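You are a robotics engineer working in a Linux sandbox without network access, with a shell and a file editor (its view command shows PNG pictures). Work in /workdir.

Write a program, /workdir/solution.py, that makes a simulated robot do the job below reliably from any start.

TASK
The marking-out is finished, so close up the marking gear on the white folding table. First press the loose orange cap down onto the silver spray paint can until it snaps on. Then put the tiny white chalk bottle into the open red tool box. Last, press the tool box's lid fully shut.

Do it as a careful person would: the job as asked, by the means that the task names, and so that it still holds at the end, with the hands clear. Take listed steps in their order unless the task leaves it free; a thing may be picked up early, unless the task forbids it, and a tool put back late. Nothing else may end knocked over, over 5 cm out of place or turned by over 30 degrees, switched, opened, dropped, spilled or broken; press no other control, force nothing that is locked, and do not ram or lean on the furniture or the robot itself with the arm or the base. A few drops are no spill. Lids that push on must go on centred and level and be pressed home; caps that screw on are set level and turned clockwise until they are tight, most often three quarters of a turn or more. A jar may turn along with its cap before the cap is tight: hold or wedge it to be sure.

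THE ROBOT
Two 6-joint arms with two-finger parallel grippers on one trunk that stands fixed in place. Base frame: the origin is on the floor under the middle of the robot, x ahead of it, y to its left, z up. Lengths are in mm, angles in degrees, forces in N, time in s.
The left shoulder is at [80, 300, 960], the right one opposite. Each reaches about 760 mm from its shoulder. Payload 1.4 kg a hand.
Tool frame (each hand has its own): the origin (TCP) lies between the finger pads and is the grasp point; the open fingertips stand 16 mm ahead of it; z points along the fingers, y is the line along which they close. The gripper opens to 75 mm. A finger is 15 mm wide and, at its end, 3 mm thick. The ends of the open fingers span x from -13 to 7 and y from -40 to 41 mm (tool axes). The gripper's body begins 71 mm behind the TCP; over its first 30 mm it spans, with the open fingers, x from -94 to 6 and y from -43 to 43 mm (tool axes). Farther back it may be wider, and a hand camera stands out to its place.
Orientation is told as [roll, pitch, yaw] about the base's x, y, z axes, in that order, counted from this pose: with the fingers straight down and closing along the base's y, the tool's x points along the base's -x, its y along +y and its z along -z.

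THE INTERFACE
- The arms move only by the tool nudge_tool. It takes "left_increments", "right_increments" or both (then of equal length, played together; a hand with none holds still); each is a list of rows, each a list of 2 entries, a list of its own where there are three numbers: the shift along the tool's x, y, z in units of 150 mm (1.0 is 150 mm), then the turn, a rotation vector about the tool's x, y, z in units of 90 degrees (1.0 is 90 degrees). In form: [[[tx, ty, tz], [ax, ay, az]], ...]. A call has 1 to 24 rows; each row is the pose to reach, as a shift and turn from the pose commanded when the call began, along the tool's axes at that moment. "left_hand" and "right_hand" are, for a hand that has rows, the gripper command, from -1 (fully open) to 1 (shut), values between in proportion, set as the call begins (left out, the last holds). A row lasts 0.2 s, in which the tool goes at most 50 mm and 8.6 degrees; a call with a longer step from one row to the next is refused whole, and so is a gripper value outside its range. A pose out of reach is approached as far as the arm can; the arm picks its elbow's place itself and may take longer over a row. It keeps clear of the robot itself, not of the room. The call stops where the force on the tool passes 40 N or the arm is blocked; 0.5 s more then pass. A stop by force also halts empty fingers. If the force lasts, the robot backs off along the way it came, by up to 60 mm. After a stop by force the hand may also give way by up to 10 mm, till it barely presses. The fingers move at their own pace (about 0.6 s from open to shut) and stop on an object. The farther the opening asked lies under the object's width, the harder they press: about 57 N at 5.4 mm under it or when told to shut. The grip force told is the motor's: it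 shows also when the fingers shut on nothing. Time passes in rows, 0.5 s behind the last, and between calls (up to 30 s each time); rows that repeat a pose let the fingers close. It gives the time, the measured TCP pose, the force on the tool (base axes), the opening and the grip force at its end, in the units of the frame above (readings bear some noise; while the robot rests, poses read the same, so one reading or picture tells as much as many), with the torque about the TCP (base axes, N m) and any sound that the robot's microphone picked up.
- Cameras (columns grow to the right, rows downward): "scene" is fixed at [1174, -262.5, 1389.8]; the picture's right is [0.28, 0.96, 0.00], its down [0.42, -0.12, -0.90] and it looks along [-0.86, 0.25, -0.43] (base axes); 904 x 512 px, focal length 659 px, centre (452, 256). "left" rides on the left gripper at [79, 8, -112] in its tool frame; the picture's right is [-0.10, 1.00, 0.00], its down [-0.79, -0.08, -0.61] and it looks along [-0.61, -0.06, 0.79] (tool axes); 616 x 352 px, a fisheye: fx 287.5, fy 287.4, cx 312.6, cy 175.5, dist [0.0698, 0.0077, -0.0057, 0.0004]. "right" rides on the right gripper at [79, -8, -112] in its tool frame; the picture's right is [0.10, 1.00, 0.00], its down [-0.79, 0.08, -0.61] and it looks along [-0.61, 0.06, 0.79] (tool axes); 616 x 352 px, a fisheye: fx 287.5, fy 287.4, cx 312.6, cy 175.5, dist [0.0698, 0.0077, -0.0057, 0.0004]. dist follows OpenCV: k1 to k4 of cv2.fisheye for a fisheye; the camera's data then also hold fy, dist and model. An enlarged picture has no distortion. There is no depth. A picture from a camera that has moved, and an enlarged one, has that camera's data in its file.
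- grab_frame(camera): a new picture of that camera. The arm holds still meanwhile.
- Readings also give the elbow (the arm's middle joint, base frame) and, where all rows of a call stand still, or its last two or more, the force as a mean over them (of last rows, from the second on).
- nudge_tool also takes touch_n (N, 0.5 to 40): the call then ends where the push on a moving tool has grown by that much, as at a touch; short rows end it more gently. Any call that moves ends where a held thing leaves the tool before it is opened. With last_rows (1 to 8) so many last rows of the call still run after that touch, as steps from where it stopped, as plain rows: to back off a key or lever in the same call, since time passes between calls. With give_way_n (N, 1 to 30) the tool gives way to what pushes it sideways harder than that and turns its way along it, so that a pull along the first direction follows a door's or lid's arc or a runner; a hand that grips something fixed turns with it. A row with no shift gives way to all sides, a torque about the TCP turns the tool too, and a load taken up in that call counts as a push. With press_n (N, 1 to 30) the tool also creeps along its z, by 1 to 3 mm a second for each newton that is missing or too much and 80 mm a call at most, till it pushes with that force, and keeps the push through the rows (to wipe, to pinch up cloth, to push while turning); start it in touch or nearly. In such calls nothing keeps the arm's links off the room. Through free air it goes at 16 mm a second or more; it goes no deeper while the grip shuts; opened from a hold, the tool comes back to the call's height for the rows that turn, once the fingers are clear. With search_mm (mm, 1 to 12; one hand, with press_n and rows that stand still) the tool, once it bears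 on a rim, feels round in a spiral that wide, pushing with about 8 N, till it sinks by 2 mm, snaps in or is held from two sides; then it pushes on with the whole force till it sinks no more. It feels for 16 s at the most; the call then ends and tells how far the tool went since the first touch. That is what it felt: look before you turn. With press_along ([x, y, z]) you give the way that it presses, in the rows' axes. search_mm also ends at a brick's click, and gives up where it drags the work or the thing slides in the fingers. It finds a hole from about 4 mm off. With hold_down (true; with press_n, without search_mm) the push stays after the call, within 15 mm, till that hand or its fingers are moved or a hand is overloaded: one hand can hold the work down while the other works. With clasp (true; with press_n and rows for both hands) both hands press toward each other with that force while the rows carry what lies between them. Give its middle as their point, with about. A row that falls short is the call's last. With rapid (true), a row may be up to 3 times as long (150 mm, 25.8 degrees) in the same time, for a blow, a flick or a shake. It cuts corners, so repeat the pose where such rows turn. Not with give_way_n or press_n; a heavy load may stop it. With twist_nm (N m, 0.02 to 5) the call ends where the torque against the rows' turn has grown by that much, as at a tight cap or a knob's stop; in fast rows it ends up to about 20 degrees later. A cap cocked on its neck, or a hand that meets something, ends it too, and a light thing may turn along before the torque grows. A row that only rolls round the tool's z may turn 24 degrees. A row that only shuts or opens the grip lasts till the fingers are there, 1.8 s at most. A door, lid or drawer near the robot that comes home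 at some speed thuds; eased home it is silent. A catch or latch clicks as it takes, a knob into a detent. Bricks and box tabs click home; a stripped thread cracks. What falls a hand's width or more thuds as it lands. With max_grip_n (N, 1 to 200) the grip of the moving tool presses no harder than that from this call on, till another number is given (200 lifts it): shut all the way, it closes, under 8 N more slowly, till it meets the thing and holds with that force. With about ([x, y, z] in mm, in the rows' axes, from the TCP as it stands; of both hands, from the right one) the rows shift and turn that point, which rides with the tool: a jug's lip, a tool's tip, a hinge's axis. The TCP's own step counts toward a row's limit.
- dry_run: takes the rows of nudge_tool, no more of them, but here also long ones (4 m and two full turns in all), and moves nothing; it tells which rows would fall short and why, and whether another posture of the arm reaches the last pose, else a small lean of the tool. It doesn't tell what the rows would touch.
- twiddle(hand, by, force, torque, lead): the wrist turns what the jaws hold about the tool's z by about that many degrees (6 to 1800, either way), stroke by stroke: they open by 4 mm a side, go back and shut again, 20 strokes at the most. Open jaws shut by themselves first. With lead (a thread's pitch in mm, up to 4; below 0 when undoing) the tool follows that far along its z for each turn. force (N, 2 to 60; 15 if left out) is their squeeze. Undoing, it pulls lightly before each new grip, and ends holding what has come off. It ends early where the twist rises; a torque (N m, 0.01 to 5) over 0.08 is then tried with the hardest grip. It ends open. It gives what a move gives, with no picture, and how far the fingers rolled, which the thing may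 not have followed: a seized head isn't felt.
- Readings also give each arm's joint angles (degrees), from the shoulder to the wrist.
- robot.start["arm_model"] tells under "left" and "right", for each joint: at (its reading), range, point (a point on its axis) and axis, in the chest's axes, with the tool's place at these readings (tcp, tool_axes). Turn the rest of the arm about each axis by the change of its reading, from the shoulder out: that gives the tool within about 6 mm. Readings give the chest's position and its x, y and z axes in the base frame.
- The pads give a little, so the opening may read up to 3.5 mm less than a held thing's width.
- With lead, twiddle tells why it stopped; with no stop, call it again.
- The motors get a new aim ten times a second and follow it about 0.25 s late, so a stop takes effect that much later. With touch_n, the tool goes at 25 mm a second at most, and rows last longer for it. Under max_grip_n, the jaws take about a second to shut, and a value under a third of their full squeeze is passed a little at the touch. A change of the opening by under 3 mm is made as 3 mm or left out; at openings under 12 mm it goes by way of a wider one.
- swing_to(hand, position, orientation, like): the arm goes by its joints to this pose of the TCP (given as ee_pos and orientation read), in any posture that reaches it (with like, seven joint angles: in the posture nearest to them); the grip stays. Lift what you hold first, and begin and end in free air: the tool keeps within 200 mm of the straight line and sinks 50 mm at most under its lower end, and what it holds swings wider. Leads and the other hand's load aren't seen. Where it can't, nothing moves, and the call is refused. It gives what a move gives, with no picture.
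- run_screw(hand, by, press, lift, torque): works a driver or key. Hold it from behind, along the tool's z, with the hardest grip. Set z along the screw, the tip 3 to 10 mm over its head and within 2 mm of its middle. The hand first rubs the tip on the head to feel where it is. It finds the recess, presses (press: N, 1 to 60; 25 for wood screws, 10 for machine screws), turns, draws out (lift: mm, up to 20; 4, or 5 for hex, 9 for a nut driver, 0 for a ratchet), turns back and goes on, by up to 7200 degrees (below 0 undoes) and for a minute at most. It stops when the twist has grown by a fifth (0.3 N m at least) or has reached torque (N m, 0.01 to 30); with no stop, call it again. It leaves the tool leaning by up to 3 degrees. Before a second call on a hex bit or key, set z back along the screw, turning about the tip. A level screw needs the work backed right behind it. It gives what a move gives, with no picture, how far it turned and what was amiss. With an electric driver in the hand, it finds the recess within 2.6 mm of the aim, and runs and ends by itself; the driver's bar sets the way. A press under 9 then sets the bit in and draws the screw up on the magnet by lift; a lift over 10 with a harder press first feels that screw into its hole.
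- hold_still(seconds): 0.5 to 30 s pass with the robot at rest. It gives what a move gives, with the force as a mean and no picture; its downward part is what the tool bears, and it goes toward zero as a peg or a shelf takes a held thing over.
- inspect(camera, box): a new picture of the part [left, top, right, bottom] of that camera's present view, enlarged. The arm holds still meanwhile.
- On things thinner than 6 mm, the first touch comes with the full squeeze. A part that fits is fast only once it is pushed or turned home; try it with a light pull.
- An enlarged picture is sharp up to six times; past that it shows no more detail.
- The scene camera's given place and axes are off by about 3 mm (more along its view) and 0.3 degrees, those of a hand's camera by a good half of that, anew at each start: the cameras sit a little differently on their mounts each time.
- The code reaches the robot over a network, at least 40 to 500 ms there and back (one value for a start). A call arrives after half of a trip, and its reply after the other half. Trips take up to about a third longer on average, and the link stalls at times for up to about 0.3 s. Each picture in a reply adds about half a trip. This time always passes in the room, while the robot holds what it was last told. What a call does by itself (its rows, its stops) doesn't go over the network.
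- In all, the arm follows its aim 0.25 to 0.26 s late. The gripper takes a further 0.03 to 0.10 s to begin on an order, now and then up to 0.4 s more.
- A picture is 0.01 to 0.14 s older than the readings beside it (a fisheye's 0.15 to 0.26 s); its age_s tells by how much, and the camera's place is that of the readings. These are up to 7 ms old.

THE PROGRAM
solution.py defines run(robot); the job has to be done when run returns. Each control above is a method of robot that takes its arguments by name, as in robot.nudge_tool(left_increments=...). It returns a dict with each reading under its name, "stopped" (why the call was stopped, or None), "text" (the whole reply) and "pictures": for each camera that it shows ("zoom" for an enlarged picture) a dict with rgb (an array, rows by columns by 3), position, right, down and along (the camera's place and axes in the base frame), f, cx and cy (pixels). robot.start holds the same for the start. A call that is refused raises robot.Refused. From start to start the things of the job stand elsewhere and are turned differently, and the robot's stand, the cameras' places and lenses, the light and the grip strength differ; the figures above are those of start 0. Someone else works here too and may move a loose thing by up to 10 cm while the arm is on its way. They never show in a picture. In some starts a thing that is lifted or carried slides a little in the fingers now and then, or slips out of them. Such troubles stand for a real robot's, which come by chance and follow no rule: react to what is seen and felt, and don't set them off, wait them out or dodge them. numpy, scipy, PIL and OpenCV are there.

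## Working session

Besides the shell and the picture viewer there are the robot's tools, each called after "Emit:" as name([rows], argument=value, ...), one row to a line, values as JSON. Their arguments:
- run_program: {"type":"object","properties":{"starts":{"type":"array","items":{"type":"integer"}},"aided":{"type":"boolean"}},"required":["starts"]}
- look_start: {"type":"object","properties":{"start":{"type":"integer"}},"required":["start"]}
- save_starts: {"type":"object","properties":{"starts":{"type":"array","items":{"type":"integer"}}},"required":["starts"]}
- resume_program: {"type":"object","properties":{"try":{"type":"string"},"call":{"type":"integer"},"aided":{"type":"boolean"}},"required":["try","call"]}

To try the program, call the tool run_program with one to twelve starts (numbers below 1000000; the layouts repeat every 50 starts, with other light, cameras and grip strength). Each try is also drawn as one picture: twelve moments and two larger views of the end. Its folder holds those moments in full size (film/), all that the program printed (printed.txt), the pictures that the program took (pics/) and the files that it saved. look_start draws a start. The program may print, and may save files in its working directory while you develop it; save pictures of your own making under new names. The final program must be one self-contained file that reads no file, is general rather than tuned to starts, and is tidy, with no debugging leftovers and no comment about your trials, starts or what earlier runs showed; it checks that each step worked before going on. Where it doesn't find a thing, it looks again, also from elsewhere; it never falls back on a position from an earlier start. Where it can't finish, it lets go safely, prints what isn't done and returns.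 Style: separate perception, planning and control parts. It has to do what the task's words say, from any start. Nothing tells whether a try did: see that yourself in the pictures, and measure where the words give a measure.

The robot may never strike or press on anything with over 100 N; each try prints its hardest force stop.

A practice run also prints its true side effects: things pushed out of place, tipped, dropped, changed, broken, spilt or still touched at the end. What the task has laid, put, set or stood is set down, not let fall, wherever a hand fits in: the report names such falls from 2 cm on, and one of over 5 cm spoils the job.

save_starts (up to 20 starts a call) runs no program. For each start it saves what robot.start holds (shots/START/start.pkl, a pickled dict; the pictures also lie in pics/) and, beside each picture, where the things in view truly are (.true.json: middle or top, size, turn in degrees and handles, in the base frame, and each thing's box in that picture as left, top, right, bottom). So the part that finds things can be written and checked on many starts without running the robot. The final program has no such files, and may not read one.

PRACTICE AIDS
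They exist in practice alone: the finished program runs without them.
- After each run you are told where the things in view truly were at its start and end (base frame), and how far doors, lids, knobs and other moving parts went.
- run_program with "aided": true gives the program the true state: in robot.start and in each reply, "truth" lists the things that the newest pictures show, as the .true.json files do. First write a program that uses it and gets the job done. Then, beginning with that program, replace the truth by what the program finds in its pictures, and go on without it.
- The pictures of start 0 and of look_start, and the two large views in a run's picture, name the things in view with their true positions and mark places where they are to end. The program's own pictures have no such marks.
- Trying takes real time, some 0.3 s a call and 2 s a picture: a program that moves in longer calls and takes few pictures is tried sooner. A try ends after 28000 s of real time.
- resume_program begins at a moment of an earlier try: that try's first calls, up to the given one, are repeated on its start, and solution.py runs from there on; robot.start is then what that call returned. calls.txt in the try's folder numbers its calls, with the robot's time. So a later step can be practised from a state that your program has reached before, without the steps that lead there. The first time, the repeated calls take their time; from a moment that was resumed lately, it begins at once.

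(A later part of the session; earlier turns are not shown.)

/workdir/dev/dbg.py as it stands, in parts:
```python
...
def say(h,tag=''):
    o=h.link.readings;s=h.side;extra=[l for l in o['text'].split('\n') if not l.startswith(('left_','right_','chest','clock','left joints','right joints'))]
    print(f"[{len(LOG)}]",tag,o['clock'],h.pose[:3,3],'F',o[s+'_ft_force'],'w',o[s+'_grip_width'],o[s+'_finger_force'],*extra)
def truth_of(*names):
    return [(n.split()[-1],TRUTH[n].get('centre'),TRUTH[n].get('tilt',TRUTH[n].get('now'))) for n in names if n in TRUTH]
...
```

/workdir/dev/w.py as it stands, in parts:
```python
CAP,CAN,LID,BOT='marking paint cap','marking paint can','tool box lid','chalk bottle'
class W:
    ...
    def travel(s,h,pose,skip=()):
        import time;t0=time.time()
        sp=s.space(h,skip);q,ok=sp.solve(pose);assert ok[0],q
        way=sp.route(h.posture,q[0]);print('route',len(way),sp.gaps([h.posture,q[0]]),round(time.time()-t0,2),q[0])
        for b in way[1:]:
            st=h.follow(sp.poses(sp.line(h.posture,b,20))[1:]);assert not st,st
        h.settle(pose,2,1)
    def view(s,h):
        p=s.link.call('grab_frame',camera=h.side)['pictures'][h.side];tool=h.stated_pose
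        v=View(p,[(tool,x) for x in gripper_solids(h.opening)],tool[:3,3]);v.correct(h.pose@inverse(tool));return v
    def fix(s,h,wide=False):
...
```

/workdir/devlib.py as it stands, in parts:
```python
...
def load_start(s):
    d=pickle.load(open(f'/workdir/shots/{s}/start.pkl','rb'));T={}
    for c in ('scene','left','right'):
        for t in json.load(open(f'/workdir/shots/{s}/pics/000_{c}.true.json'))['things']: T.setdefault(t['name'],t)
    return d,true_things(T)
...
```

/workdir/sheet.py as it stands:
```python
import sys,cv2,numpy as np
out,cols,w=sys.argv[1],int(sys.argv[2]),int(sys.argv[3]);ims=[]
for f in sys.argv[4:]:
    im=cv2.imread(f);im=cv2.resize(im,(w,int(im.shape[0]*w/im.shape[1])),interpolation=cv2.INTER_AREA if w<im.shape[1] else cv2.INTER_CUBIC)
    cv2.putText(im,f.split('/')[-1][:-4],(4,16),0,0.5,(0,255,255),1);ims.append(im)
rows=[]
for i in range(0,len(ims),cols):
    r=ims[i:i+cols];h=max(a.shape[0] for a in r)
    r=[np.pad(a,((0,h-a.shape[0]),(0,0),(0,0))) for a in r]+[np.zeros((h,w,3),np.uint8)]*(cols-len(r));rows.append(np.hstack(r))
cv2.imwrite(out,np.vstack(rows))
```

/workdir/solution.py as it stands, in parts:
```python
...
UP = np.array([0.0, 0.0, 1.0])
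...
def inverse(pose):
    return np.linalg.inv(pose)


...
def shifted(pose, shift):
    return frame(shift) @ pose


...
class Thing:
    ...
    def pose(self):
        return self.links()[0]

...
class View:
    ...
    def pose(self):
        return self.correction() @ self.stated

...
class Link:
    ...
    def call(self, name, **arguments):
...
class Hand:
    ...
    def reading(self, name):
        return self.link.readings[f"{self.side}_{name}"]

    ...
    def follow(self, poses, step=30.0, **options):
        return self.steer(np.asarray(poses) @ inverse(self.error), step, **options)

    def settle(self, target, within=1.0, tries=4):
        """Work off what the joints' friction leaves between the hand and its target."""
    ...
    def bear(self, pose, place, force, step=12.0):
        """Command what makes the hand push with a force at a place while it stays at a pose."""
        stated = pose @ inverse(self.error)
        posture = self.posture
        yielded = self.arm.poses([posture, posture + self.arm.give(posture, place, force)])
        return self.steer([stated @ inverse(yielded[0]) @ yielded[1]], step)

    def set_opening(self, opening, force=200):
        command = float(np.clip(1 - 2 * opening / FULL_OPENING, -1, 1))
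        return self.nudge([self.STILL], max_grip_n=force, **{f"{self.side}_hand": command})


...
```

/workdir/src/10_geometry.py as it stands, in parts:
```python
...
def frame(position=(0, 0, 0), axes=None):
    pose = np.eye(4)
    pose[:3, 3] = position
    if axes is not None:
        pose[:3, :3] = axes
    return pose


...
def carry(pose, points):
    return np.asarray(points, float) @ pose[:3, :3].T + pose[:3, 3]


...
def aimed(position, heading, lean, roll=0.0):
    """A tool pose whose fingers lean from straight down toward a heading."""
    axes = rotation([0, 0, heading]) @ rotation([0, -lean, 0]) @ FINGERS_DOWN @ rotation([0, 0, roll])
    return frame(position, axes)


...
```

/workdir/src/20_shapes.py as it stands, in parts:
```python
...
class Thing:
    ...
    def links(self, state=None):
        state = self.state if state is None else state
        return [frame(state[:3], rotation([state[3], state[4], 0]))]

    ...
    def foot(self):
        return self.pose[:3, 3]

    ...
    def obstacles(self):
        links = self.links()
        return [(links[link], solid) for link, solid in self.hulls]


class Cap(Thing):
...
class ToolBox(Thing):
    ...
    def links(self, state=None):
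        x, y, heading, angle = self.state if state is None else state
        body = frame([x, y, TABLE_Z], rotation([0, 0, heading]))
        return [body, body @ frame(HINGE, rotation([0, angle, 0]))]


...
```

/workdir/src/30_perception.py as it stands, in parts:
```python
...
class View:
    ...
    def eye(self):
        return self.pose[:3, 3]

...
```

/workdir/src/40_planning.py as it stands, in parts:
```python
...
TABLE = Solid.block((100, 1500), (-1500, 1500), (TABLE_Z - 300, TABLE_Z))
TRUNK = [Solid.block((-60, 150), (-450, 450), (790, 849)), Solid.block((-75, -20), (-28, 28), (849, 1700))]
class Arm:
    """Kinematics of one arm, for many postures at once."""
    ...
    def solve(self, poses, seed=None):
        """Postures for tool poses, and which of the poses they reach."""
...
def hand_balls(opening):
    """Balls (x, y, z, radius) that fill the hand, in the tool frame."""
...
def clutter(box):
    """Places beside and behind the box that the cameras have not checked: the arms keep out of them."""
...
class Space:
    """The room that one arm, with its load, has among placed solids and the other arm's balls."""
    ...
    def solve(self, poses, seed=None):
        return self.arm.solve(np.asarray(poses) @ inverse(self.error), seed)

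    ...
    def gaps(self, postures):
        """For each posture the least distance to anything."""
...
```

View /workdir/view/a.png

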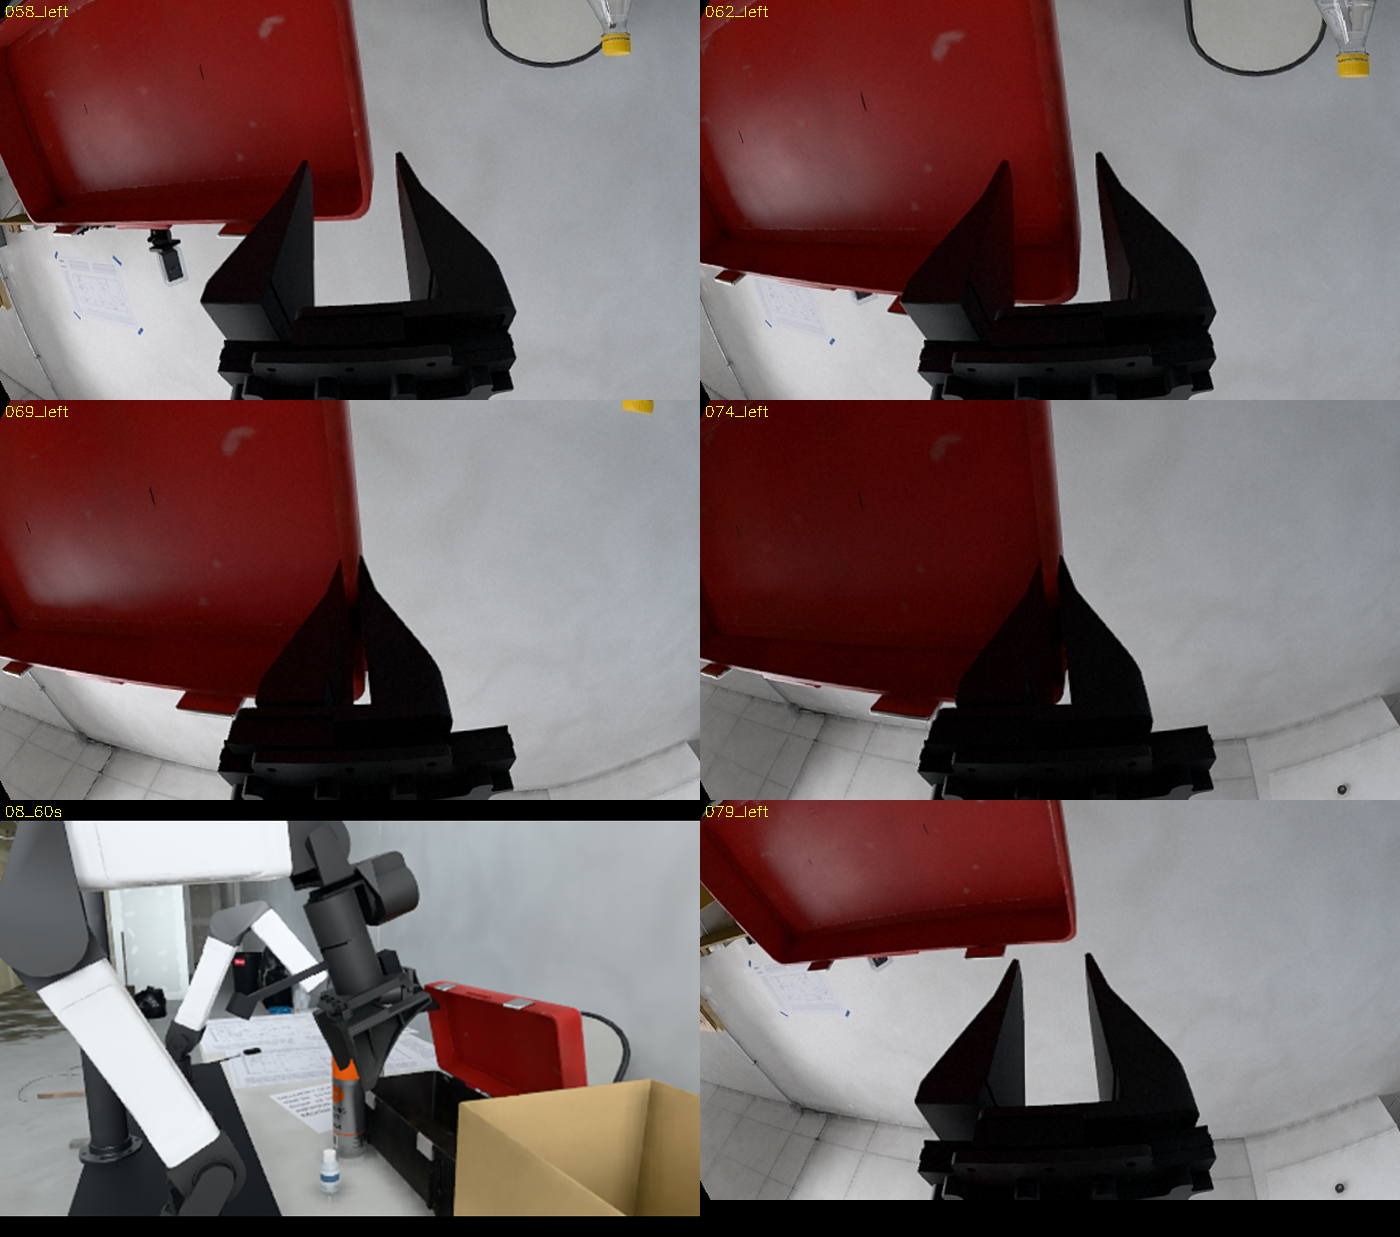

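```bash
cd /workdir && cat > dev/x1.py <<'E'
import sys;sys.path.insert(0,'/workdir')
from devlib import *
def arms(d):
    ch=frame(d['chest position'],np.array(d['chest axes']).T)
    return {s:Arm(d['arm_model'][s],ch) for s in('left','right')}
def space(arm,T,opening,angle,skip=()):
    box=T['tool box'];box.state[3]=angle
    ob=box.obstacles()
    sol=[(np.eye(4),x) for x in [TABLE,*TRUNK,*clutter(box)]]+[o for i,o in enumerate(ob) if i not in skip]
    can=T['can'];cap=Cap(*can.foot[:2]);cap.state[2]=906
    sol+=can.obstacles()+cap.obstacles()
    return Space(arm,np.eye(4),hand_balls(opening),sol)
if __name__=='__main__':
  for s in range(30):
    d,T=load_start(s);A=arms(d);box=T['tool box']
    if 'can' not in T or abs(box.state[2])>45 and abs(box.state[2]-360)>45: print(s,'rev',box.state);continue
    if s==0: print(A['left'].limits)
    out=[]
    for side,sg in(('left',1),('right',-1)):
        arm=A[side];row=[]
        # pinch feasibility
        for a,leans in((105,(50,60,70,80,90)),(60,(80,90,100,110))):
            sp=space(arm,T,30,a,skip=range(6,13));lid=box.links()[1]
            P=[aimed(carry(lid,[-160,sg*197,0]),box.state[2]+dh,l) for l in leans for dh in(-10,0,10)]
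            q,ok=sp.solve(P);g=sp.gaps(q);ok&=g>10
            row.append(''.join(str(int(x.sum())) for x in ok.reshape(-1,3)))
        sp=space(arm,T,30,5,skip=range(0,13));lid=box.links()[1]
        leans=(50,60,70,80,90)
        P=[aimed(carry(lid,[-210,sg*175,0]),box.state[2]+dh,l)@frame([15,0,-5]) for l in leans for dh in(-30,-20,-10,0,10,20,30)]
        q,ok=sp.solve(P);g=sp.gaps(q);ok&=g>10
        row.append(''.join(str(int(x.sum())) for x in ok.reshape(-1,7)))
        out.append(' '.join(row))
    print(s,box.state[:3],T['can'].foot[:2],' | '.join(out))
E
python dev/x1.py
```

```text
[[-144.  169.]
 [ -84.  114.]
 [  24.  171.]
 [ -84.   84.]
 [  16.  164.]
 [-114.  114.]]
0 [580. -40.   0.] [409.  99.] 00333 3320 00000 | 01333 3220 66550
1 [530.  60.   0.] [352. 231.] 33333 3300 00000 | 02332 3110 54430
2 rev [568. -98. 181. 105.]
3 [530. -40.   0.] [379.  79.] 03333 3330 00010 | 03332 3220 65530
4 [580. -40.   0.] [421.  90.] 00333 3320 00000 | 02333 3220 66550
5 [530.  10.   0.] [360. 130.] 23333 3320 00000 | 03332 3220 55440
6 [530. -40.   0.] [367.  79.] 03333 3330 00010 | 03332 3220 66530
7 [596. -33.   1.] [357.  84.] 00333 3320 33320 | 00332 3220 65550
8 [580.  10.   0.] [399.  24.] 00333 3330 77770 | 00332 3220 65540
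9 rev [666. -36. 173. 105.]
10 [530. -90.   0.] [366.  85.] 03333 3310 00000 | 33333 3330 66620
11 [580.  10.   0.] [405.  75.] 00333 3330 65550 | 00332 3220 65540
12 [530. -40.   0.] [367. 106.] 03333 3320 00000 | 03332 3220 66530
13 [530.  10.   0.] [373.  91.] 23333 3330 44410 | 03332 3220 55440
14 [580. -90.   0.] [406.  48.] 00233 3320 00000 | 03333 3330 66650
15 [530. -90.   0.] [360.  70.] 03333 3310 00000 | 33333 3330 66620
16 [ 618. -107.   -1.] [448. -30.] 00013 3330 54441 | 00333 3330 66660
17 [597. -96.   5.] [295. 149.] 00233 3310 55211 | 00333 3220 55550
18 [ 605. -105.    5.] [434. -40.] 00133 3330 44440 | 00233 3220 55550
19 [580.  10.   0.] [417. 187.] 00333 3300 00000 | 00332 3220 65540
20 [552. -85.  -1.] [362.  48.] 01333 3320 00000 | 03333 3330 66630
21 [596. -87.   7.] [385. -60.] 00233 3330 66661 | 00233 3220 55540
22 [530. -40.   0.] [352.  74.] 03333 3330 10110 | 03332 3220 66530
23 [530. -40.   0.] [360. 104.] 03333 3320 00000 | 03332 3220 65530
24 [530. -40.   0.] [360.  64.] 03333 3330 21210 | 03332 3220 66530
25 [ 630. -140.    0.] [378. -86.] 00001 3330 56555 | 00033 3330 66650
26 [580. -90.   0.] [413. -10.] 00233 3330 44440 | 03333 3330 66650
27 [534.  -9.   0.] [369. 148.] 03333 3310 00000 | 03332 3220 65540
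28 [580. -40.   0.] [408.  98.] 00333 3320 00000 | 01333 3220 66550
29 [598. -76.  -2.] [399.  44.] 00033 3320 22220 | 00333 3330 76660
```

```bash
cd /workdir && cat > dev/e5.py <<'E'
def run(robot):
    w=W(robot);L,R=w.hands['left'],w.hands['right'];box=w.T['tool box']
    w.travel(R,aimed([280,-230,1030],20,20));w.fix(R,True);w.travel(L,aimed([250,300,1040],0,20))
    H=box.state[2]
    def lid(a):
        st=box.state.copy();st[3]=a;return box.links(st)[1]
    def pinch(a,back=0):
        return aimed(carry(lid(a),[-160,-197,0]),H,np.interp(a,[60,105],[92,78]))@frame([0,0,-back])
    def rest(a):
        z=np.interp(a,[6,40,60],[3,-15,-22])
        return aimed(carry(lid(a),[-210,-197,0]),H,np.interp(a,[6,60],[78,92]))@frame([8+(16-z)*.84,0,-z])
    def tell(tag):
        w.view(R);w.link.call('grab_frame',camera='scene');say(R,tag);print('    ',truth_of(LID,'tool box'))
    R.set_opening(40)
    w.travel(R,pinch(105,60));w.fix(R);R.follow([pinch(105)],10);R.settle(pinch(105));tell('at lid')
    R.set_opening(0,20)
    for a in (90,75,68,63,59):
        R.follow([pinch(a)],6);tell(a)
    R.set_opening(25);tell('open');print(inverse(R.pose)@rest(60))
    for a in (55,45,35,25,15,10,6):
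        R.follow([rest(a)],8);tell(a)
    R.follow([shifted(rest(6),[-35,0,0])],4);tell('out')
    R.follow([shifted(rest(6),[-60,0,90])],15);R.set_opening(0,20);box.state[3]=0
    top=aimed(carry(lid(0),[-180,-100,57]),H+10,30)@frame([0,0,-16])
    w.travel(R,shifted(top,[0,0,40]));R.follow([shifted(top,[0,0,8])],8);R.settle(shifted(top,[0,0,8]));tell('above')
    aim=top.copy()
    for f in (0,3,6,9,12,16,20,24,28,32,36):
        R.bear(aim,top[:3,3],-f*UP);tell(f'press {f}')
        aim[:2,3]+=.7*(top[:2,3]-R.pose[:2,3])
        if 'click' in w.link.sounds:break
    R.follow([top],8);R.follow([shifted(top,[0,0,60])],15);tell('end')
E
cat src/[1-5]*.py dev/w.py dev/e5.py dev/dbg.py > solution.py
```

```text
(no output)
```

Emit:
run_program(starts=[3], aided=true)

```text
start 3: the program ran to its end; ended at 68 s after 101 calls; force stops 0; side effects: none; picture: runs/009_start3/film.png
truly, at the start (base frame, mm): marking paint can middle [379.0, 79.0, 842.0], turned -87.0 degrees; chalk bottle middle [295.0, -49.0, 777.0], turned 165.0 degrees; tool box middle [530.0, -40.0, 801.0], turned -90.0 degrees; tool box lid middle [705.0, -40.0, 957.0], turned to 105.0 degrees (shut 0.0, open 105.0); delivery note middle [420.0, 340.0, 740.0], its own corners [[346.0, 181.0, 740.0], [552.0, 225.0, 740.0], [494.0, 499.0, 740.0], [288.0, 455.0, 740.0]], 100% lying open; travel mug lid middle [600.0, 465.0, 938.0], turned 0.0 degrees; travel mug middle [600.0, 465.0, 833.0], turned 0.0 degrees; marking paint cap middle [260.0, 100.0, 768.0], turned 0.0 degrees; white screw carton middle [472.0, -515.0, 875.0], turned -4.0 degrees; anchor box middle [810.0, 220.0, 777.0], turned -12.0 degrees; folding plan table middle [578.0, 667.0, 370.0], turned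 0.0 degrees; orange carton back flap middle [744.0, -490.0, 918.0], turned to 118.0 degrees (shut 0.0, open 200.0)
truly, at the end (base frame, mm): marking paint can middle [379.0, 79.0, 842.0], turned -87.0 degrees; chalk bottle middle [295.0, -49.0, 777.0], turned 164.0 degrees; tool box middle [505.0, -29.0, 801.0], turned -98.0 degrees; tool box lid middle [678.0, -53.0, 957.0], turned to 105.0 degrees (shut 0.0, open 105.0); marking paint cap middle [260.0, 100.0, 768.0], turned 0.0 degrees; delivery note middle [420.0, 340.0, 740.0], its own corners [[346.0, 181.0, 740.0], [552.0, 225.0, 740.0], [494.0, 499.0, 740.0], [288.0, 455.0, 740.0]], 100% lying open; white screw carton middle [472.0, -515.0, 875.0], turned -4.0 degrees; travel mug lid middle [600.0, 465.0, 938.0], turned 0.0 degrees; travel mug middle [600.0, 465.0, 833.0], turned 0.0 degrees
truly, parts that move: tool box lid turns from 0 (shut) to 105 (open) degrees: 105 at the start, 82.3 to 105 on the way, 105 at the end; orange carton back flap turns from 0 (shut) to 200 (open) degrees: 118 at the start, 118 to 118 on the way, 118 at the end
5.0, -29.0, 801.0], 0)]
[50] 10 37.9 [ 425.1 -238.   880.3] F [0.8, -0.3, 4.6] w 25.3 0.1
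     [('lid', [678.0, -53.0, 957.0], 105.0), ('box', [505.0, -29.0, 801.0], 0)]
[53] 6 39.1 [ 423.1 -236.6  869.6] F [0.6, -1.1, 4.3] w 25.3 0.0
     [('lid', [678.0, -53.0, 957.0], 105.0), ('box', [505.0, -29.0, 801.0], 0)]
[56] out 41.7 [ 385.2 -236.9  864.2] F [2.2, -0.2, -3.4] w 25.3 0.1
     [('lid', [678.0, -53.0, 957.0], 105.0), ('box', [505.0, -29.0, 801.0], 0)]
route 2 [39.3 37.8] 0.01 [23.8 16.7 89.2 47.4 97.  12.8]
[64] above 50.9 [ 448.7 -141.7  943. ] F [2.4, 0.3, 2.1] w 0.0 24.7
     [('lid', [678.0, -53.0, 957.0], 105.0), ('box', [505.0, -29.0, 801.0], 0)]
[67] press 0 51.9 [ 449.1 -141.1  940.8] F [0.1, -0.5, 1.2] w 0.0 24.9
     [('lid', [678.0, -53.0, 957.0], 105.0), ('box', [505.0, -29.0, 801.0], 0)]
[70] press 3 53.1 [ 441.3 -143.8  928.7] F [-3.9, -3.2, -0.6] w 0.0 25.0
     [('lid', [678.0, -53.0, 957.0], 105.0), ('box', [505.0, -29.0, 801.0], 0)]
[73] press 6 54.1 [ 434.4 -147.   915.5] F [-3.2, -1.8, 1.3] w 0.0 24.5
     [('lid', [678.0, -53.0, 957.0], 105.0), ('box', [505.0, -29.0, 801.0], 0)]
[76] press 9 55.2 [ 437.7 -145.7  905.6] F [-3.8, -1.8, -0.5] w 0.0 24.8
     [('lid', [678.0, -53.0, 957.0], 105.0), ('box', [505.0, -29.0, 801.0], 0)]
[79] press 12 56.2 [ 442.5 -143.6  898.1] F [-5.3, -2.4, -0.2] w 0.0 24.3
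     [('lid', [678.0, -53.0, 957.0], 105.0), ('box', [505.0, -29.0, 801.0], 0)]
[82] press 16 57.2 [ 442.7 -142.5  886.3] F [-3.4, -2.3, -0.4] w 0.0 24.6
     [('lid', [678.0, -53.0, 957.0], 105.0), ('box', [505.0, -29.0, 801.0], 0)]
[85] press 20 58.2 [ 442.6 -142.7  875.9] F [-5.0, -1.2, -0.5] w 0.0 25.2
     [('lid', [678.0, -53.0, 957.0], 105.0), ('box', [505.0, -29.0, 801.0], 0)]
[88] press 24 59.3 [ 442.5 -143.1  866.2] F [-7.0, -2.4, -0.6] w 0.0 24.6
     [('lid', [678.0, -53.0, 957.0], 105.0), ('box', [505.0, -29.0, 801.0], 0)]
[91] press 28 60.3 [ 443.1 -143.4  856. ] F [-3.3, -2.4, 0.4] w 0.0 24.4
     [('lid', [678.0, -53.0, 957.0], 105.0), ('box', [505.0, -29.0, 801.0], 0)]
[94] press 32 61.3 [ 445.4 -143.3  846. ] F [-2.5, 0.2, 0.7] w 0.0 24.3
     [('lid', [678.0, -53.0, 957.0], 105.0), ('box', [505.0, -29.0, 801.0], 0)]
[97] press 36 62.3 [ 445.2 -141.8  834.8] F [-6.2, -3.5, 0.3] w 0.0 24.3
     [('lid', [678.0, -53.0, 957.0], 105.0), ('box', [505.0, -29.0, 801.0], 0)]
[101] end 67.3 [ 448.8 -142.3  986.9] F [1.4, -0.2, -2.5] w 0.0 24.5
     [('lid', [678.0, -53.0, 957.0], 105.0), ('box', [505.0, -29.0, 801.0], 0)]
```

```bash
cd /workdir && head -n 26 runs/009_start3/printed.txt | cut -c1-200; ls runs/009_start3/pics/*png | head -24 | xargs -n1 basename | tr '\n' ' '; cd runs/009_start3/pics; python ../../../sheet.py ../../../view/a.png 3 520 $(ls *right.png | sed -n 2,7p) $(ls *scene.png | sed -n 2,4p)
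```

```text
route 2 [17.1 38.9] 0.01 [ 17.5 -16.6 107.1  69.6  89.1  -2.4]
  err [-2.4  2.7 -2.5] [-0.2 -1.5 -0.3] sd [0.9 1.1 1.4 0.2 0.1 0.2] [0.9, 0.75, 0.8, 0.51]
route 2 [-13.3 146.9] 0.01 [ -0.  -24.6 109.7  74.9  90.   -0. ]
route 2 [52.9 41. ] 0.02 [  8.4  18.4 104.6 -19.4  98.4   2.3]
  err [-4.2 -0.1 -4. ] [-0.7 -2.5 -0.5] sd [2.8 0.8 1.9 0.2 1.2 0.5] [0.0, 0.0, 0.0, 0.68]
[13] at lid 13.9 [ 677.1 -237.8 1018.6] F [-10.1, -1.7, -1.5] w 40.0 0.0
     [('lid', [705.0, -40.0, 957.0], 105.0), ('box', [530.0, -40.0, 801.0], 0)]
[17] 90 19.5 [ 639.8 -239.3 1020.5] F [10.6, 0.3, -1.4] w 4.5 17.7
     [('lid', [686.0, -46.0, 961.0], 101.7), ('box', [517.0, -33.0, 801.0], 0)]
[20] 75 21.7 [ 600.8 -239.4 1021.6] F [8.9, 0.8, -1.2] w 3.8 20.4
     [('lid', [664.0, -50.0, 967.0], 95.8), ('box', [506.0, -29.0, 801.0], 0)]
[23] 68 23.3 [ 582.6 -238.5 1021.7] F [6.0, 2.3, 1.5] w 4.2 21.5
     [('lid', [652.0, -50.0, 971.0], 90.2), ('box', [505.0, -29.0, 801.0], 0)]
[26] 63 24.8 [ 569.9 -237.5 1021. ] F [8.3, 1.5, -0.4] w 4.2 21.0
     [('lid', [644.0, -49.0, 974.0], 85.7), ('box', [505.0, -29.0, 801.0], 0)]
[29] 59 26.0 [ 560.5 -236.8 1019.4] F [7.7, 1.5, 0.3] w 4.2 21.5
     [('lid', [637.0, -48.0, 976.0], 82.3), ('box', [505.0, -29.0, 801.0], 0)]
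[32] open 27.2 [ 555.7 -237.1 1005.2] F [0.7, 0.6, 0.3] w 25.3 0.1
     [('lid', [678.0, -53.0, 957.0], 105.0), ('box', [505.0, -29.0, 801.0], 0)]
[[ 1.  -0.   0.  -1.6]
 [ 0.   1.  -0.   0.1]
 [-0.   0.   1.  -1.3]
 [ 0.   0.   0.   1. ]]
[35] 55 28.7 [ 539.  -236.7  996.1] F [6.4, -0.4, -3.2] w 25.3 0.0
     [('lid', [678.0, -53.0, 957.0], 105.0), ('box', [505.0, -29.0, 801.0], 0)]
[38] 45 30.7 [ 504.3 -236.6  973.1] F [4.5, -1.1, -3.6] w 25.3 0.0
000_left.png 000_right.png 000_scene.png 003_right.png 011_right.png 014_right.png 015_scene.png 019_right.png 020_scene.png 022_right.png 023_scene.png 025_right.png 026_scene.png 028_right.png 029_scene.png 031_right.png 032_scene.png 034_right.png 035_scene.png 037_right.png 038_scene.png 040_right.png 041_scene.png 043_right.png 
```

View /workdir/view/a.png

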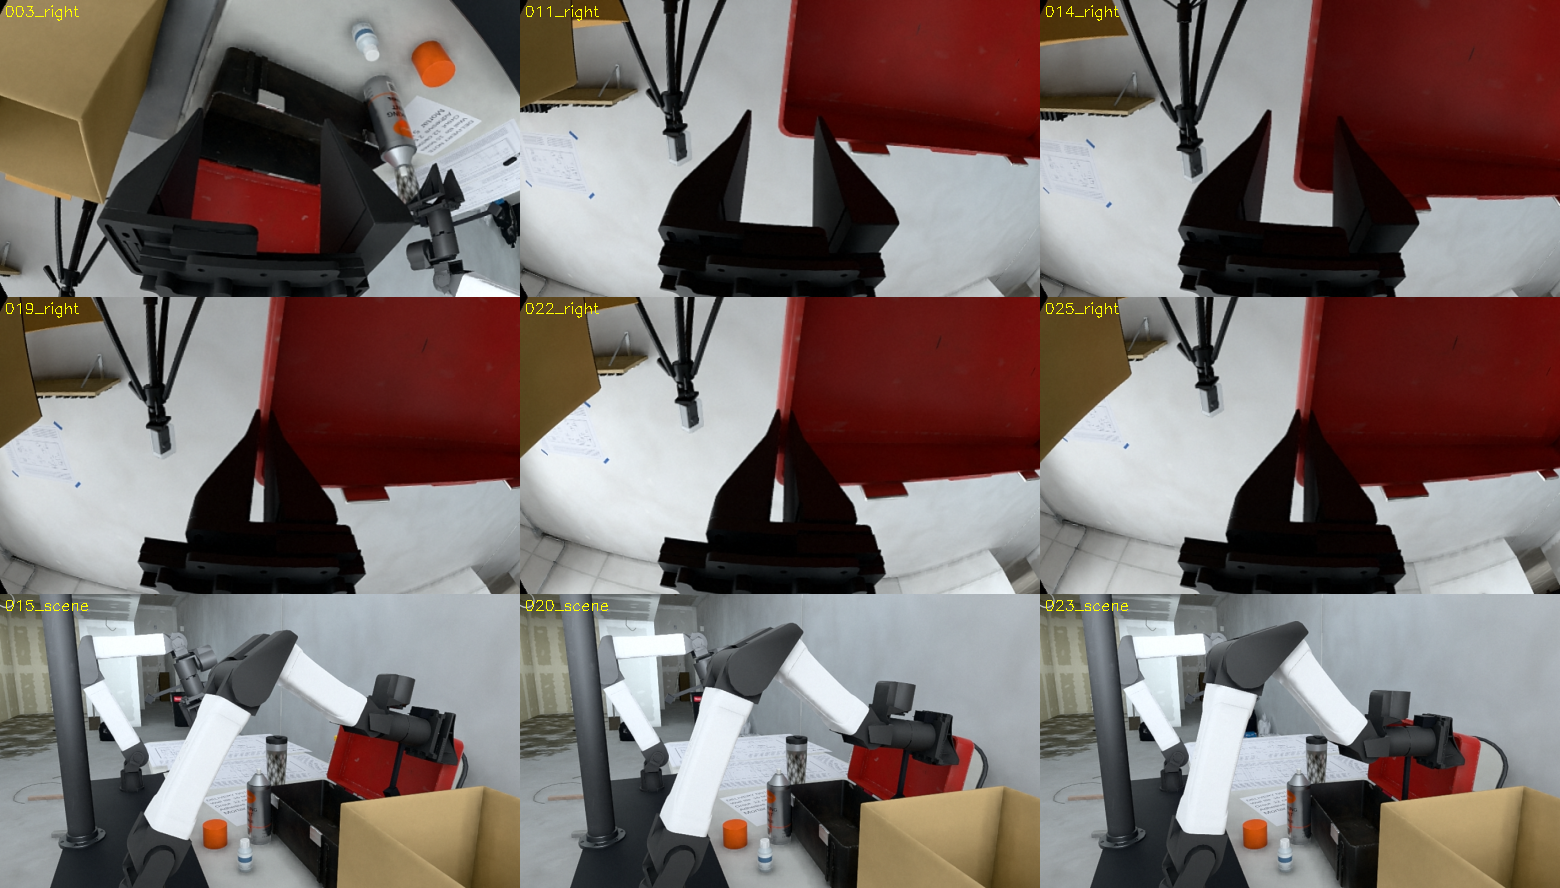

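```bash
cd /workdir && cat > dev/e6.py <<'E'
import os
def run(robot):
    k=int(os.getcwd().split('start')[-1])//50
    grip,l0,l1=[(5,78,92),(5,62,98),(20,58,100),(2.5,78,92)][k]
    w=W(robot);L,R=w.hands['left'],w.hands['right'];box=w.T['tool box']
    w.travel(R,aimed([280,-230,1030],20,20));w.fix(R,True)
    H=box.state[2]
    def lid(a):
        st=box.state.copy();st[3]=a;return box.links(st)[1]
    def pinch(a,back=0):
        return aimed(carry(lid(a),[-160,-197,0]),H,np.interp(a,[60,105],[l1,l0]))@frame([0,0,-back])
    out=[]
    def tell(tag):
        w.link.call('grab_frame',camera='right');t=TRUTH[LID];out.append(f"{tag} lid {t['now']} piv {t['pivot'][:2]} ax {t['axis'][0]} lag {R.pose[:3,3]-(R.command@R.error)[:3,3]} w {R.opening} {R.reading('finger_force')}")
    R.set_opening(40)
    w.travel(R,pinch(105,60));w.fix(R);R.follow([pinch(105)],10);R.settle(pinch(105))
    R.set_opening(0,grip);tell('shut');b=105
    for a in (100,92,84,76,68,60):
        R.follow([pinch(x) for x in np.linspace(b,a,4)[1:]],6);tell(a);b=a
    R.set_opening(25);tell('open')
    print(grip,l0,l1);print('\n'.join(out))
E
sed -i "s/print('route'.*$/pass/; s/way=sp.route(h.posture,q\[0\]);pass/way=sp.route(h.posture,q[0])/" dev/w.py; grep -n "route" dev/w.py; cat src/[1-5]*.py dev/w.py dev/e6.py dev/dbg.py > solution.py
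```

```text
13:        way=sp.route(h.posture,q[0])
```

Emit:
run_program(starts=[3,53,103,153], aided=true)

```text
start 3: the program ran to its end; ended at 27 s after 28 calls; force stops 0; side effects: tool box lid is still touched; picture: runs/010_start3/film.png
truly, at the start (base frame, mm): marking paint can middle [379.0, 79.0, 842.0], turned -87.0 degrees; chalk bottle middle [295.0, -49.0, 777.0], turned 165.0 degrees; tool box middle [530.0, -40.0, 801.0], turned -90.0 degrees; tool box lid middle [705.0, -40.0, 957.0], turned to 105.0 degrees (shut 0.0, open 105.0); delivery note middle [420.0, 340.0, 740.0], its own corners [[346.0, 181.0, 740.0], [552.0, 225.0, 740.0], [494.0, 499.0, 740.0], [288.0, 455.0, 740.0]], 100% lying open; travel mug lid middle [600.0, 465.0, 938.0], turned 0.0 degrees; travel mug middle [600.0, 465.0, 833.0], turned 0.0 degrees; marking paint cap middle [260.0, 100.0, 768.0], turned 0.0 degrees; white screw carton middle [472.0, -515.0, 875.0], turned -4.0 degrees; anchor box middle [810.0, 220.0, 777.0], turned -12.0 degrees; folding plan table middle [578.0, 667.0, 370.0], turned 0.0 degrees; orange carton back flap middle [744.0, -490.0, 918.0], turned to 118.0 degrees (shut 0.0, open 200.0)
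truly, at the end (base frame, mm): marking paint can middle [379.0, 79.0, 842.0], turned -87.0 degrees; chalk bottle middle [295.0, -49.0, 777.0], turned 164.0 degrees; tool box middle [525.0, -39.0, 801.0], turned -91.0 degrees; tool box lid middle [621.0, -41.0, 979.0], turned to 63.2 degrees (shut 0.0, open 105.0); delivery note middle [420.0, 340.0, 740.0], its own corners [[346.0, 181.0, 740.0], [552.0, 225.0, 740.0], [494.0, 499.0, 740.0], [288.0, 455.0, 740.0]], 100% lying open; travel mug lid middle [600.0, 465.0, 938.0], turned 0.0 degrees; travel mug middle [600.0, 465.0, 833.0], turned 0.0 degrees; marking paint cap middle [260.0, 100.0, 768.0], turned 0.0 degrees; orange carton back flap middle [744.0, -490.0, 918.0], turned to 118.0 degrees (shut 0.0, open 200.0); white screw carton middle [472.0, -515.0, 875.0], turned -4.0 degrees; site radio middle [850.0, -147.0, 782.0], turned 0.0 degrees; anchor box middle [810.0, 220.0, 777.0], turned -12.0 degrees; folding plan table middle [578.0, 667.0, 370.0], turned 0.0 degrees
truly, parts that move: tool box lid turns from 0 (shut) to 105 (open) degrees: 105 at the start, 63.2 to 105 on the way, 63.2 at the end; orange carton back flap turns from 0 (shut) to 200 (open) degrees: 118 at the start, 118 to 118 on the way, 118 at the end; site radio tuning dial turns from 0 (shut) to 180 (open) degrees: 0 at the start, 0 to 0 on the way, 0 at the end
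  err [-2.4  2.  -1.6] [-0.3 -1.5 -0.5] sd [0.9 1.  1.3 0.2 0.1 0.1] [0.89, 0.74, 0.84, 0.53]
  err [-5.1  0.9 -3.6] [-0.6 -2.7 -0.5] sd [2.8 0.8 2.  0.2 1.2 0.5] [0.0, 0.0, 0.0, 0.68]
5 78 92
shut lid 105.0 piv [636.0, -40.0] ax 0.0 lag [-0.2  1.3  3.5] w 5.4 6.3
100 lid 103.1 piv [634.0, -40.0] ax 0.01 lag [ 4.   1.5 -2.7] w 5.1 6.1
92 lid 97.4 piv [631.0, -41.0] ax 0.03 lag [ 4.7 -0.  -2.2] w 5.1 4.4
84 lid 89.4 piv [631.0, -41.0] ax 0.03 lag [4.7 0.8 0.6] w 5.1 5.0
76 lid 81.7 piv [631.0, -41.0] ax 0.03 lag [4.7 1.2 3. ] w 5.1 5.5
68 lid 73.9 piv [631.0, -41.0] ax 0.03 lag [4.4 1.2 5. ] w 5.1 4.6
60 lid 66.1 piv [631.0, -41.0] ax 0.03 lag [4.2 1.7 7.4] w 5.1 5.5
open lid 63.2 piv [631.0, -41.0] ax 0.03 lag [3.8 1.4 5.3] w 25.0 0.1

start 53: the program ran to its end; ended at 29 s after 28 calls; force stops 0; side effects: tool box lid is still touched; picture: runs/010_start53/film.png
truly, at the start (base frame, mm): marking paint can middle [379.0, 79.0, 842.0], turned -87.0 degrees; chalk bottle middle [295.0, -49.0, 777.0], turned 165.0 degrees; tool box middle [530.0, -40.0, 801.0], turned -90.0 degrees; tool box lid middle [705.0, -40.0, 957.0], turned to 105.0 degrees (shut 0.0, open 105.0); delivery note middle [420.0, 340.0, 740.0], its own corners [[346.0, 181.0, 740.0], [552.0, 225.0, 740.0], [494.0, 499.0, 740.0], [288.0, 455.0, 740.0]], 100% lying open; travel mug lid middle [600.0, 465.0, 938.0], turned 0.0 degrees; marking paint cap middle [260.0, 100.0, 768.0], turned 0.0 degrees; travel mug middle [600.0, 465.0, 833.0], turned 0.0 degrees; white screw carton middle [472.0, -515.0, 875.0], turned -4.0 degrees; site radio volume dial middle [814.0, -217.0, 838.0], turned to 0.0 degrees (shut 0.0, open 120.0); anchor box middle [810.0, 220.0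, 777.0], turned -12.0 degrees; folding plan table middle [578.0, 667.0, 370.0], turned 0.0 degrees; orange carton back flap middle [744.0, -490.0, 918.0], turned to 118.0 degrees (shut 0.0, open 200.0)
truly, at the end (base frame, mm): marking paint can middle [379.0, 79.0, 842.0], turned -87.0 degrees; chalk bottle middle [295.0, -49.0, 777.0], turned 164.0 degrees; tool box middle [528.0, -40.0, 801.0], turned -91.0 degrees; tool box lid middle [618.0, -41.0, 978.0], turned to 60.4 degrees (shut 0.0, open 105.0); delivery note middle [420.0, 340.0, 740.0], its own corners [[346.0, 181.0, 740.0], [552.0, 225.0, 740.0], [494.0, 499.0, 740.0], [288.0, 455.0, 740.0]], 100% lying open; travel mug lid middle [600.0, 465.0, 938.0], turned 0.0 degrees; marking paint cap middle [260.0, 100.0, 768.0], turned 0.0 degrees; travel mug middle [600.0, 465.0, 833.0], turned 0.0 degrees; site radio volume dial middle [814.0, -217.0, 838.0], turned to 0.0 degrees (shut 0.0, open 120.0); orange carton back flap middle [744.0, -490.0, 918.0], turned to 118.0 degrees (shut 0.0, open 200.0); white screw carton middle [472.0, -515.0, 875.0], turned -4.0 degrees; site radio tuning dial middle [886.0, -217.0, 838.0], turned to 0.0 degrees (shut 0.0, open 180.0); site radio middle [850.0, -147.0, 782.0], turned 0.0 degrees; work glove middle [715.0, -607.0, 890.0]; work glove middle [691.0, -614.0, 849.0]; anchor box middle [810.0, 220.0, 777.0], turned -12.0 degrees
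truly, parts that move: tool box lid turns from 0 (shut) to 105 (open) degrees: 105 at the start, 60.4 to 105 on the way, 60.4 at the end; site radio volume dial turns from 0 (shut) to 120 (open) degrees: 0 at the start, 0 to 0 on the way, 0 at the end; orange carton back flap turns from 0 (shut) to 200 (open) degrees: 118 at the start, 118 to 118 on the way, 118 at the end; site radio tuning dial turns from 0 (shut) to 180 (open) degrees: 0 at the start, 0 to 0 on the way, 0 at the end
  err [ 1.1  3.5 -7.1] [ 0.4 -1.1  0.3] sd [1.  1.3 1.3 0.2 0.2 0.1] [0.87, 0.52, 0.5, 0.67]
  err [-0.1  2.4 -8.1] [-0.1 -1.7 -0.3] sd [2.9 1.  1.5 0.1 1.3 0.7] [0.0, 0.0, 0.0, 0.66]
5 62 98
shut lid 105.0 piv [636.0, -40.0] ax 0.0 lag [ 0.4  3.  -0.3] w 5.3 6.0
100 lid 102.7 piv [635.0, -40.0] ax 0.0 lag [ 5.1  1.  -6.5] w 5.2 5.4
92 lid 94.7 piv [634.0, -41.0] ax 0.01 lag [ 3.9  2.6 -5.9] w 5.1 5.1
84 lid 86.4 piv [634.0, -41.0] ax 0.01 lag [ 3.9  2.3 -4.9] w 5.1 5.2
76 lid 78.1 piv [634.0, -41.0] ax 0.01 lag [ 3.3  2.1 -4.5] w 5.2 5.5
68 lid 68.9 piv [634.0, -41.0] ax 0.01 lag [ 0.6  1.5 -4.7] w 5.2 5.4
60 lid 61.2 piv [634.0, -41.0] ax 0.01 lag [ 1.2  2.3 -4.3] w 5.1 5.4
open lid 60.4 piv [634.0, -41.0] ax 0.01 lag [ 0.2  0.3 -3. ] w 25.1 0.0

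start 103: the program ran to its end; ended at 30 s after 28 calls; force stops 0; side effects: tool box lid is still touched; picture: runs/010_start103/film.png
truly, at the start (base frame, mm): marking paint can middle [379.0, 79.0, 842.0], turned -87.0 degrees; chalk bottle middle [295.0, -49.0, 777.0], turned 165.0 degrees; tool box middle [530.0, -40.0, 801.0], turned -90.0 degrees; tool box lid middle [705.0, -40.0, 957.0], turned to 105.0 degrees (shut 0.0, open 105.0); delivery note middle [420.0, 340.0, 740.0], its own corners [[346.0, 181.0, 740.0], [552.0, 225.0, 740.0], [494.0, 499.0, 740.0], [288.0, 455.0, 740.0]], 100% lying open; marking paint cap middle [260.0, 100.0, 768.0], turned 0.0 degrees; travel mug lid middle [600.0, 465.0, 938.0], turned 0.0 degrees; travel mug middle [600.0, 465.0, 833.0], turned 0.0 degrees; white screw carton middle [472.0, -515.0, 875.0], turned -4.0 degrees; anchor box middle [810.0, 220.0, 777.0], turned -12.0 degrees; orange carton back flap middle [744.0, -490.0, 918.0], turned to 118.0 degrees (shut 0.0, open 200.0); folding plan table middle [578.0, 667.0, 370.0], turned 0.0 degrees
truly, at the end (base frame, mm): marking paint can middle [379.0, 79.0, 842.0], turned -87.0 degrees; chalk bottle middle [295.0, -49.0, 777.0], turned 164.0 degrees; tool box middle [523.0, -37.0, 801.0], turned -92.0 degrees; tool box lid middle [616.0, -41.0, 979.0], turned to 61.6 degrees (shut 0.0, open 105.0); delivery note middle [420.0, 340.0, 740.0], its own corners [[346.0, 181.0, 740.0], [552.0, 225.0, 740.0], [494.0, 499.0, 740.0], [288.0, 455.0, 740.0]], 100% lying open; marking paint cap middle [260.0, 100.0, 768.0], turned 0.0 degrees; travel mug lid middle [600.0, 465.0, 938.0], turned 0.0 degrees; travel mug middle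 [600.0, 465.0, 833.0], turned 0.0 degrees; site radio volume dial middle [814.0, -217.0, 838.0], turned to 0.0 degrees (shut 0.0, open 120.0); orange carton back flap middle [744.0, -490.0, 918.0], turned to 118.0 degrees (shut 0.0, open 200.0); white screw carton middle [472.0, -515.0, 875.0], turned -4.0 degrees; site radio tuning dial middle [886.0, -217.0, 838.0], turned to 0.0 degrees (shut 0.0, open 180.0); site radio middle [850.0, -147.0, 782.0], turned 0.0 degrees; anchor box middle [810.0, 220.0, 777.0], turned -12.0 degrees; folding plan table middle [577.0, 667.0, 370.0], turned 0.0 degrees
truly, parts that move: tool box lid turns from 0 (shut) to 105 (open) degrees: 105 at the start, 61.6 to 105 on the way, 61.6 at the end; orange carton back flap turns from 0 (shut) to 200 (open) degrees: 118 at the start, 118 to 118 on the way, 118 at the end; site radio tuning dial turns from 0 (shut) to 180 (open) degrees: -0 at the start, -0 to -0 on the way, 0 at the end; site radio volume dial turns from 0 (shut) to 120 (open) degrees: 0 at the start, 0 to 0 on the way, 0 at the end
  err [ 0.4  3.9 -7.3] [ 0.7 -0.8  0.3] sd [1.  1.4 1.3 0.2 0.2 0.1] [0.9, 0.51, 0.5, 0.69]
  err [ 0.2  1.7 -7.5] [ 0.2 -1.1 -0.2] sd [3.  1.  1.5 0.1 1.3 0.7] [0.0, 0.0, 0.0, 0.66]
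20 58 100
shut lid 105.0 piv [636.0, -40.0] ax 0.0 lag [-0.9  3.3 -5.7] w 4.8 20.3
100 lid 101.4 piv [636.0, -40.0] ax 0.0 lag [ 3.2  3.2 -8.2] w 4.8 20.5
92 lid 93.9 piv [634.0, -40.0] ax 0.01 lag [ 2.5  2.3 -8.9] w 4.8 20.2
84 lid 86.7 piv [633.0, -41.0] ax 0.02 lag [ 1.9  2.1 -8.8] w 4.5 19.4
76 lid 78.8 piv [632.0, -41.0] ax 0.02 lag [ 2.4  2.  -8.6] w 4.5 18.8
68 lid 71.2 piv [631.0, -41.0] ax 0.03 lag [ 1.7  2.4 -7.8] w 4.2 17.7
60 lid 63.3 piv [629.0, -42.0] ax 0.04 lag [-0.2  3.2 -6.7] w 4.0 16.7
open lid 61.6 piv [629.0, -42.0] ax 0.04 lag [-0.5  1.  -2. ] w 25.0 0.0

start 153: the program ran to its end; ended at 28 s after 25 calls; force stops 0; side effects: tool box lid is still touched; picture: runs/010_start153/film.png
truly, at the start (base frame, mm): marking paint can middle [379.0, 79.0, 842.0], turned -87.0 degrees; chalk bottle middle [295.0, -49.0, 777.0], turned 165.0 degrees; tool box middle [530.0, -40.0, 801.0], turned -90.0 degrees; tool box lid middle [705.0, -40.0, 957.0], turned to 105.0 degrees (shut 0.0, open 105.0); delivery note middle [420.0, 340.0, 740.0], its own corners [[346.0, 181.0, 740.0], [552.0, 225.0, 740.0], [494.0, 499.0, 740.0], [288.0, 455.0, 740.0]], 100% lying open; travel mug lid middle [600.0, 465.0, 938.0], turned 0.0 degrees; marking paint cap middle [260.0, 100.0, 768.0], turned 0.0 degrees; travel mug middle [600.0, 465.0, 833.0], turned 0.0 degrees; white screw carton middle [472.0, -515.0, 875.0], turned -4.0 degrees; site radio volume dial middle [814.0, -217.0, 838.0], turned to 0.0 degrees (shut 0.0, open 120.0); anchor box middle [810.0, 220.0, 777.0], turned -12.0 degrees; folding plan table middle [578.0, 667.0, 370.0], turned 0.0 degrees; orange carton back flap middle [744.0, -490.0, 918.0], turned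 to 118.0 degrees (shut 0.0, open 200.0)
truly, at the end (base frame, mm): marking paint can middle [379.0, 79.0, 842.0], turned -87.0 degrees; chalk bottle middle [295.0, -49.0, 777.0], turned 164.0 degrees; tool box middle [529.0, -40.0, 801.0], turned -90.0 degrees; tool box lid middle [624.0, -41.0, 979.0], turned to 62.9 degrees (shut 0.0, open 105.0); delivery note middle [420.0, 340.0, 740.0], its own corners [[346.0, 181.0, 740.0], [552.0, 225.0, 740.0], [494.0, 499.0, 740.0], [288.0, 455.0, 740.0]], 100% lying open; travel mug lid middle [600.0, 465.0, 938.0], turned 0.0 degrees; marking paint cap middle [260.0, 100.0, 768.0], turned 0.0 degrees; travel mug middle [600.0, 465.0, 833.0], turned 0.0 degrees; site radio volume dial middle [814.0, -217.0, 838.0], turned to 0.0 degrees (shut 0.0, open 120.0); orange carton back flap middle [744.0, -490.0, 918.0], turned to 118.0 degrees (shut 0.0, open 200.0); white screw carton middle [472.0, -515.0, 875.0], turned -4.0 degrees; site radio tuning dial middle [886.0, -217.0, 838.0], turned to 0.0 degrees (shut 0.0, open 180.0); site radio middle [850.0, -147.0, 782.0], turned 0.0 degrees; work glove middle [691.0, -614.0, 849.0]; anchor box middle [810.0, 220.0, 777.0], turned -12.0 degrees; folding plan table middle [577.0, 667.0, 370.0], turned 0.0 degrees
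truly, parts that move: tool box lid turns from 0 (shut) to 105 (open) degrees: 105 at the start, 62.9 to 105 on the way, 62.9 at the end; site radio volume dial turns from 0 (shut) to 120 (open) degrees: 0 at the start, 0 to 0 on the way, 0 at the end; orange carton back flap turns from 0 (shut) to 200 (open) degrees: 118 at the start, 118 to 118 on the way, 118 at the end; site radio tuning dial turns from 0 (shut) to 180 (open) degrees: 0 at the start, 0 to 0 on the way, 0 at the end
  err [ 1.7  4.6 -6.2] [ 0.3 -1.   0.4] sd [0.9 1.2 1.2 0.2 0.2 0.1] [0.95, 0.55, 0.56, 0.74]
  err [-0.   1.9 -7.7] [-0.6 -2.1 -0.5] sd [2.8 0.8 1.9 0.2 1.2 0.5] [0.0, 0.0, 0.0, 0.67]
2.5 78 92
shut lid 105.0 piv [636.0, -40.0] ax 0.0 lag [-1.7  3.1  4.3] w 5.5 6.5
100 lid 102.7 piv [635.0, -41.0] ax 0.01 lag [ 4.3  0.8 -0.8] w 5.4 5.8
92 lid 95.2 piv [635.0, -41.0] ax 0.01 lag [4.4 2.  0.7] w 5.3 5.0
84 lid 87.5 piv [635.0, -41.0] ax 0.01 lag [4.4 2.1 2.6] w 5.4 5.8
76 lid 80.2 piv [635.0, -41.0] ax 0.01 lag [5.4 2.5 4.2] w 5.5 5.7
68 lid 72.2 piv [635.0, -41.0] ax 0.01 lag [4.  2.3 6. ] w 5.5 4.2
60 lid 65.3 piv [635.0, -41.0] ax 0.01 lag [4.4 2.4 7.5] w 5.5 4.1
open lid 62.9 piv [635.0, -41.0] ax 0.01 lag [2.2 0.6 3.1] w 25.4 0.1
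```

```bash
cd /workdir && python - <<'E'
s=open('dev/e5.py').read()
s=s.replace("[92,78]","[95,70]").replace("R.set_opening(0,20)\n    for a in (90,75,68,63,59):\n        R.follow([pinch(a)],6);tell(a)","R.set_opening(0,2.5)\n    R.follow([pinch(a) for a in np.linspace(100,58,8)],6);tell('pulled')")
s=s.replace("say(R,tag);print('    ',truth_of(LID,'tool box'))","t=TRUTH[LID];print(tag,R.pose[:3,3],'lid',t['now'],t['pivot'][:2],t['axis'][0],R.reading('ft_force'),w.link.sounds)")
s=s.replace("print(inverse(R.pose)@rest(60))","").replace("[78,92]","[78,95]")
open('dev/e5.py','w').write(s)
E
cat src/[1-5]*.py dev/w.py dev/e5.py dev/dbg.py > solution.py
```

```text
(no output)
```

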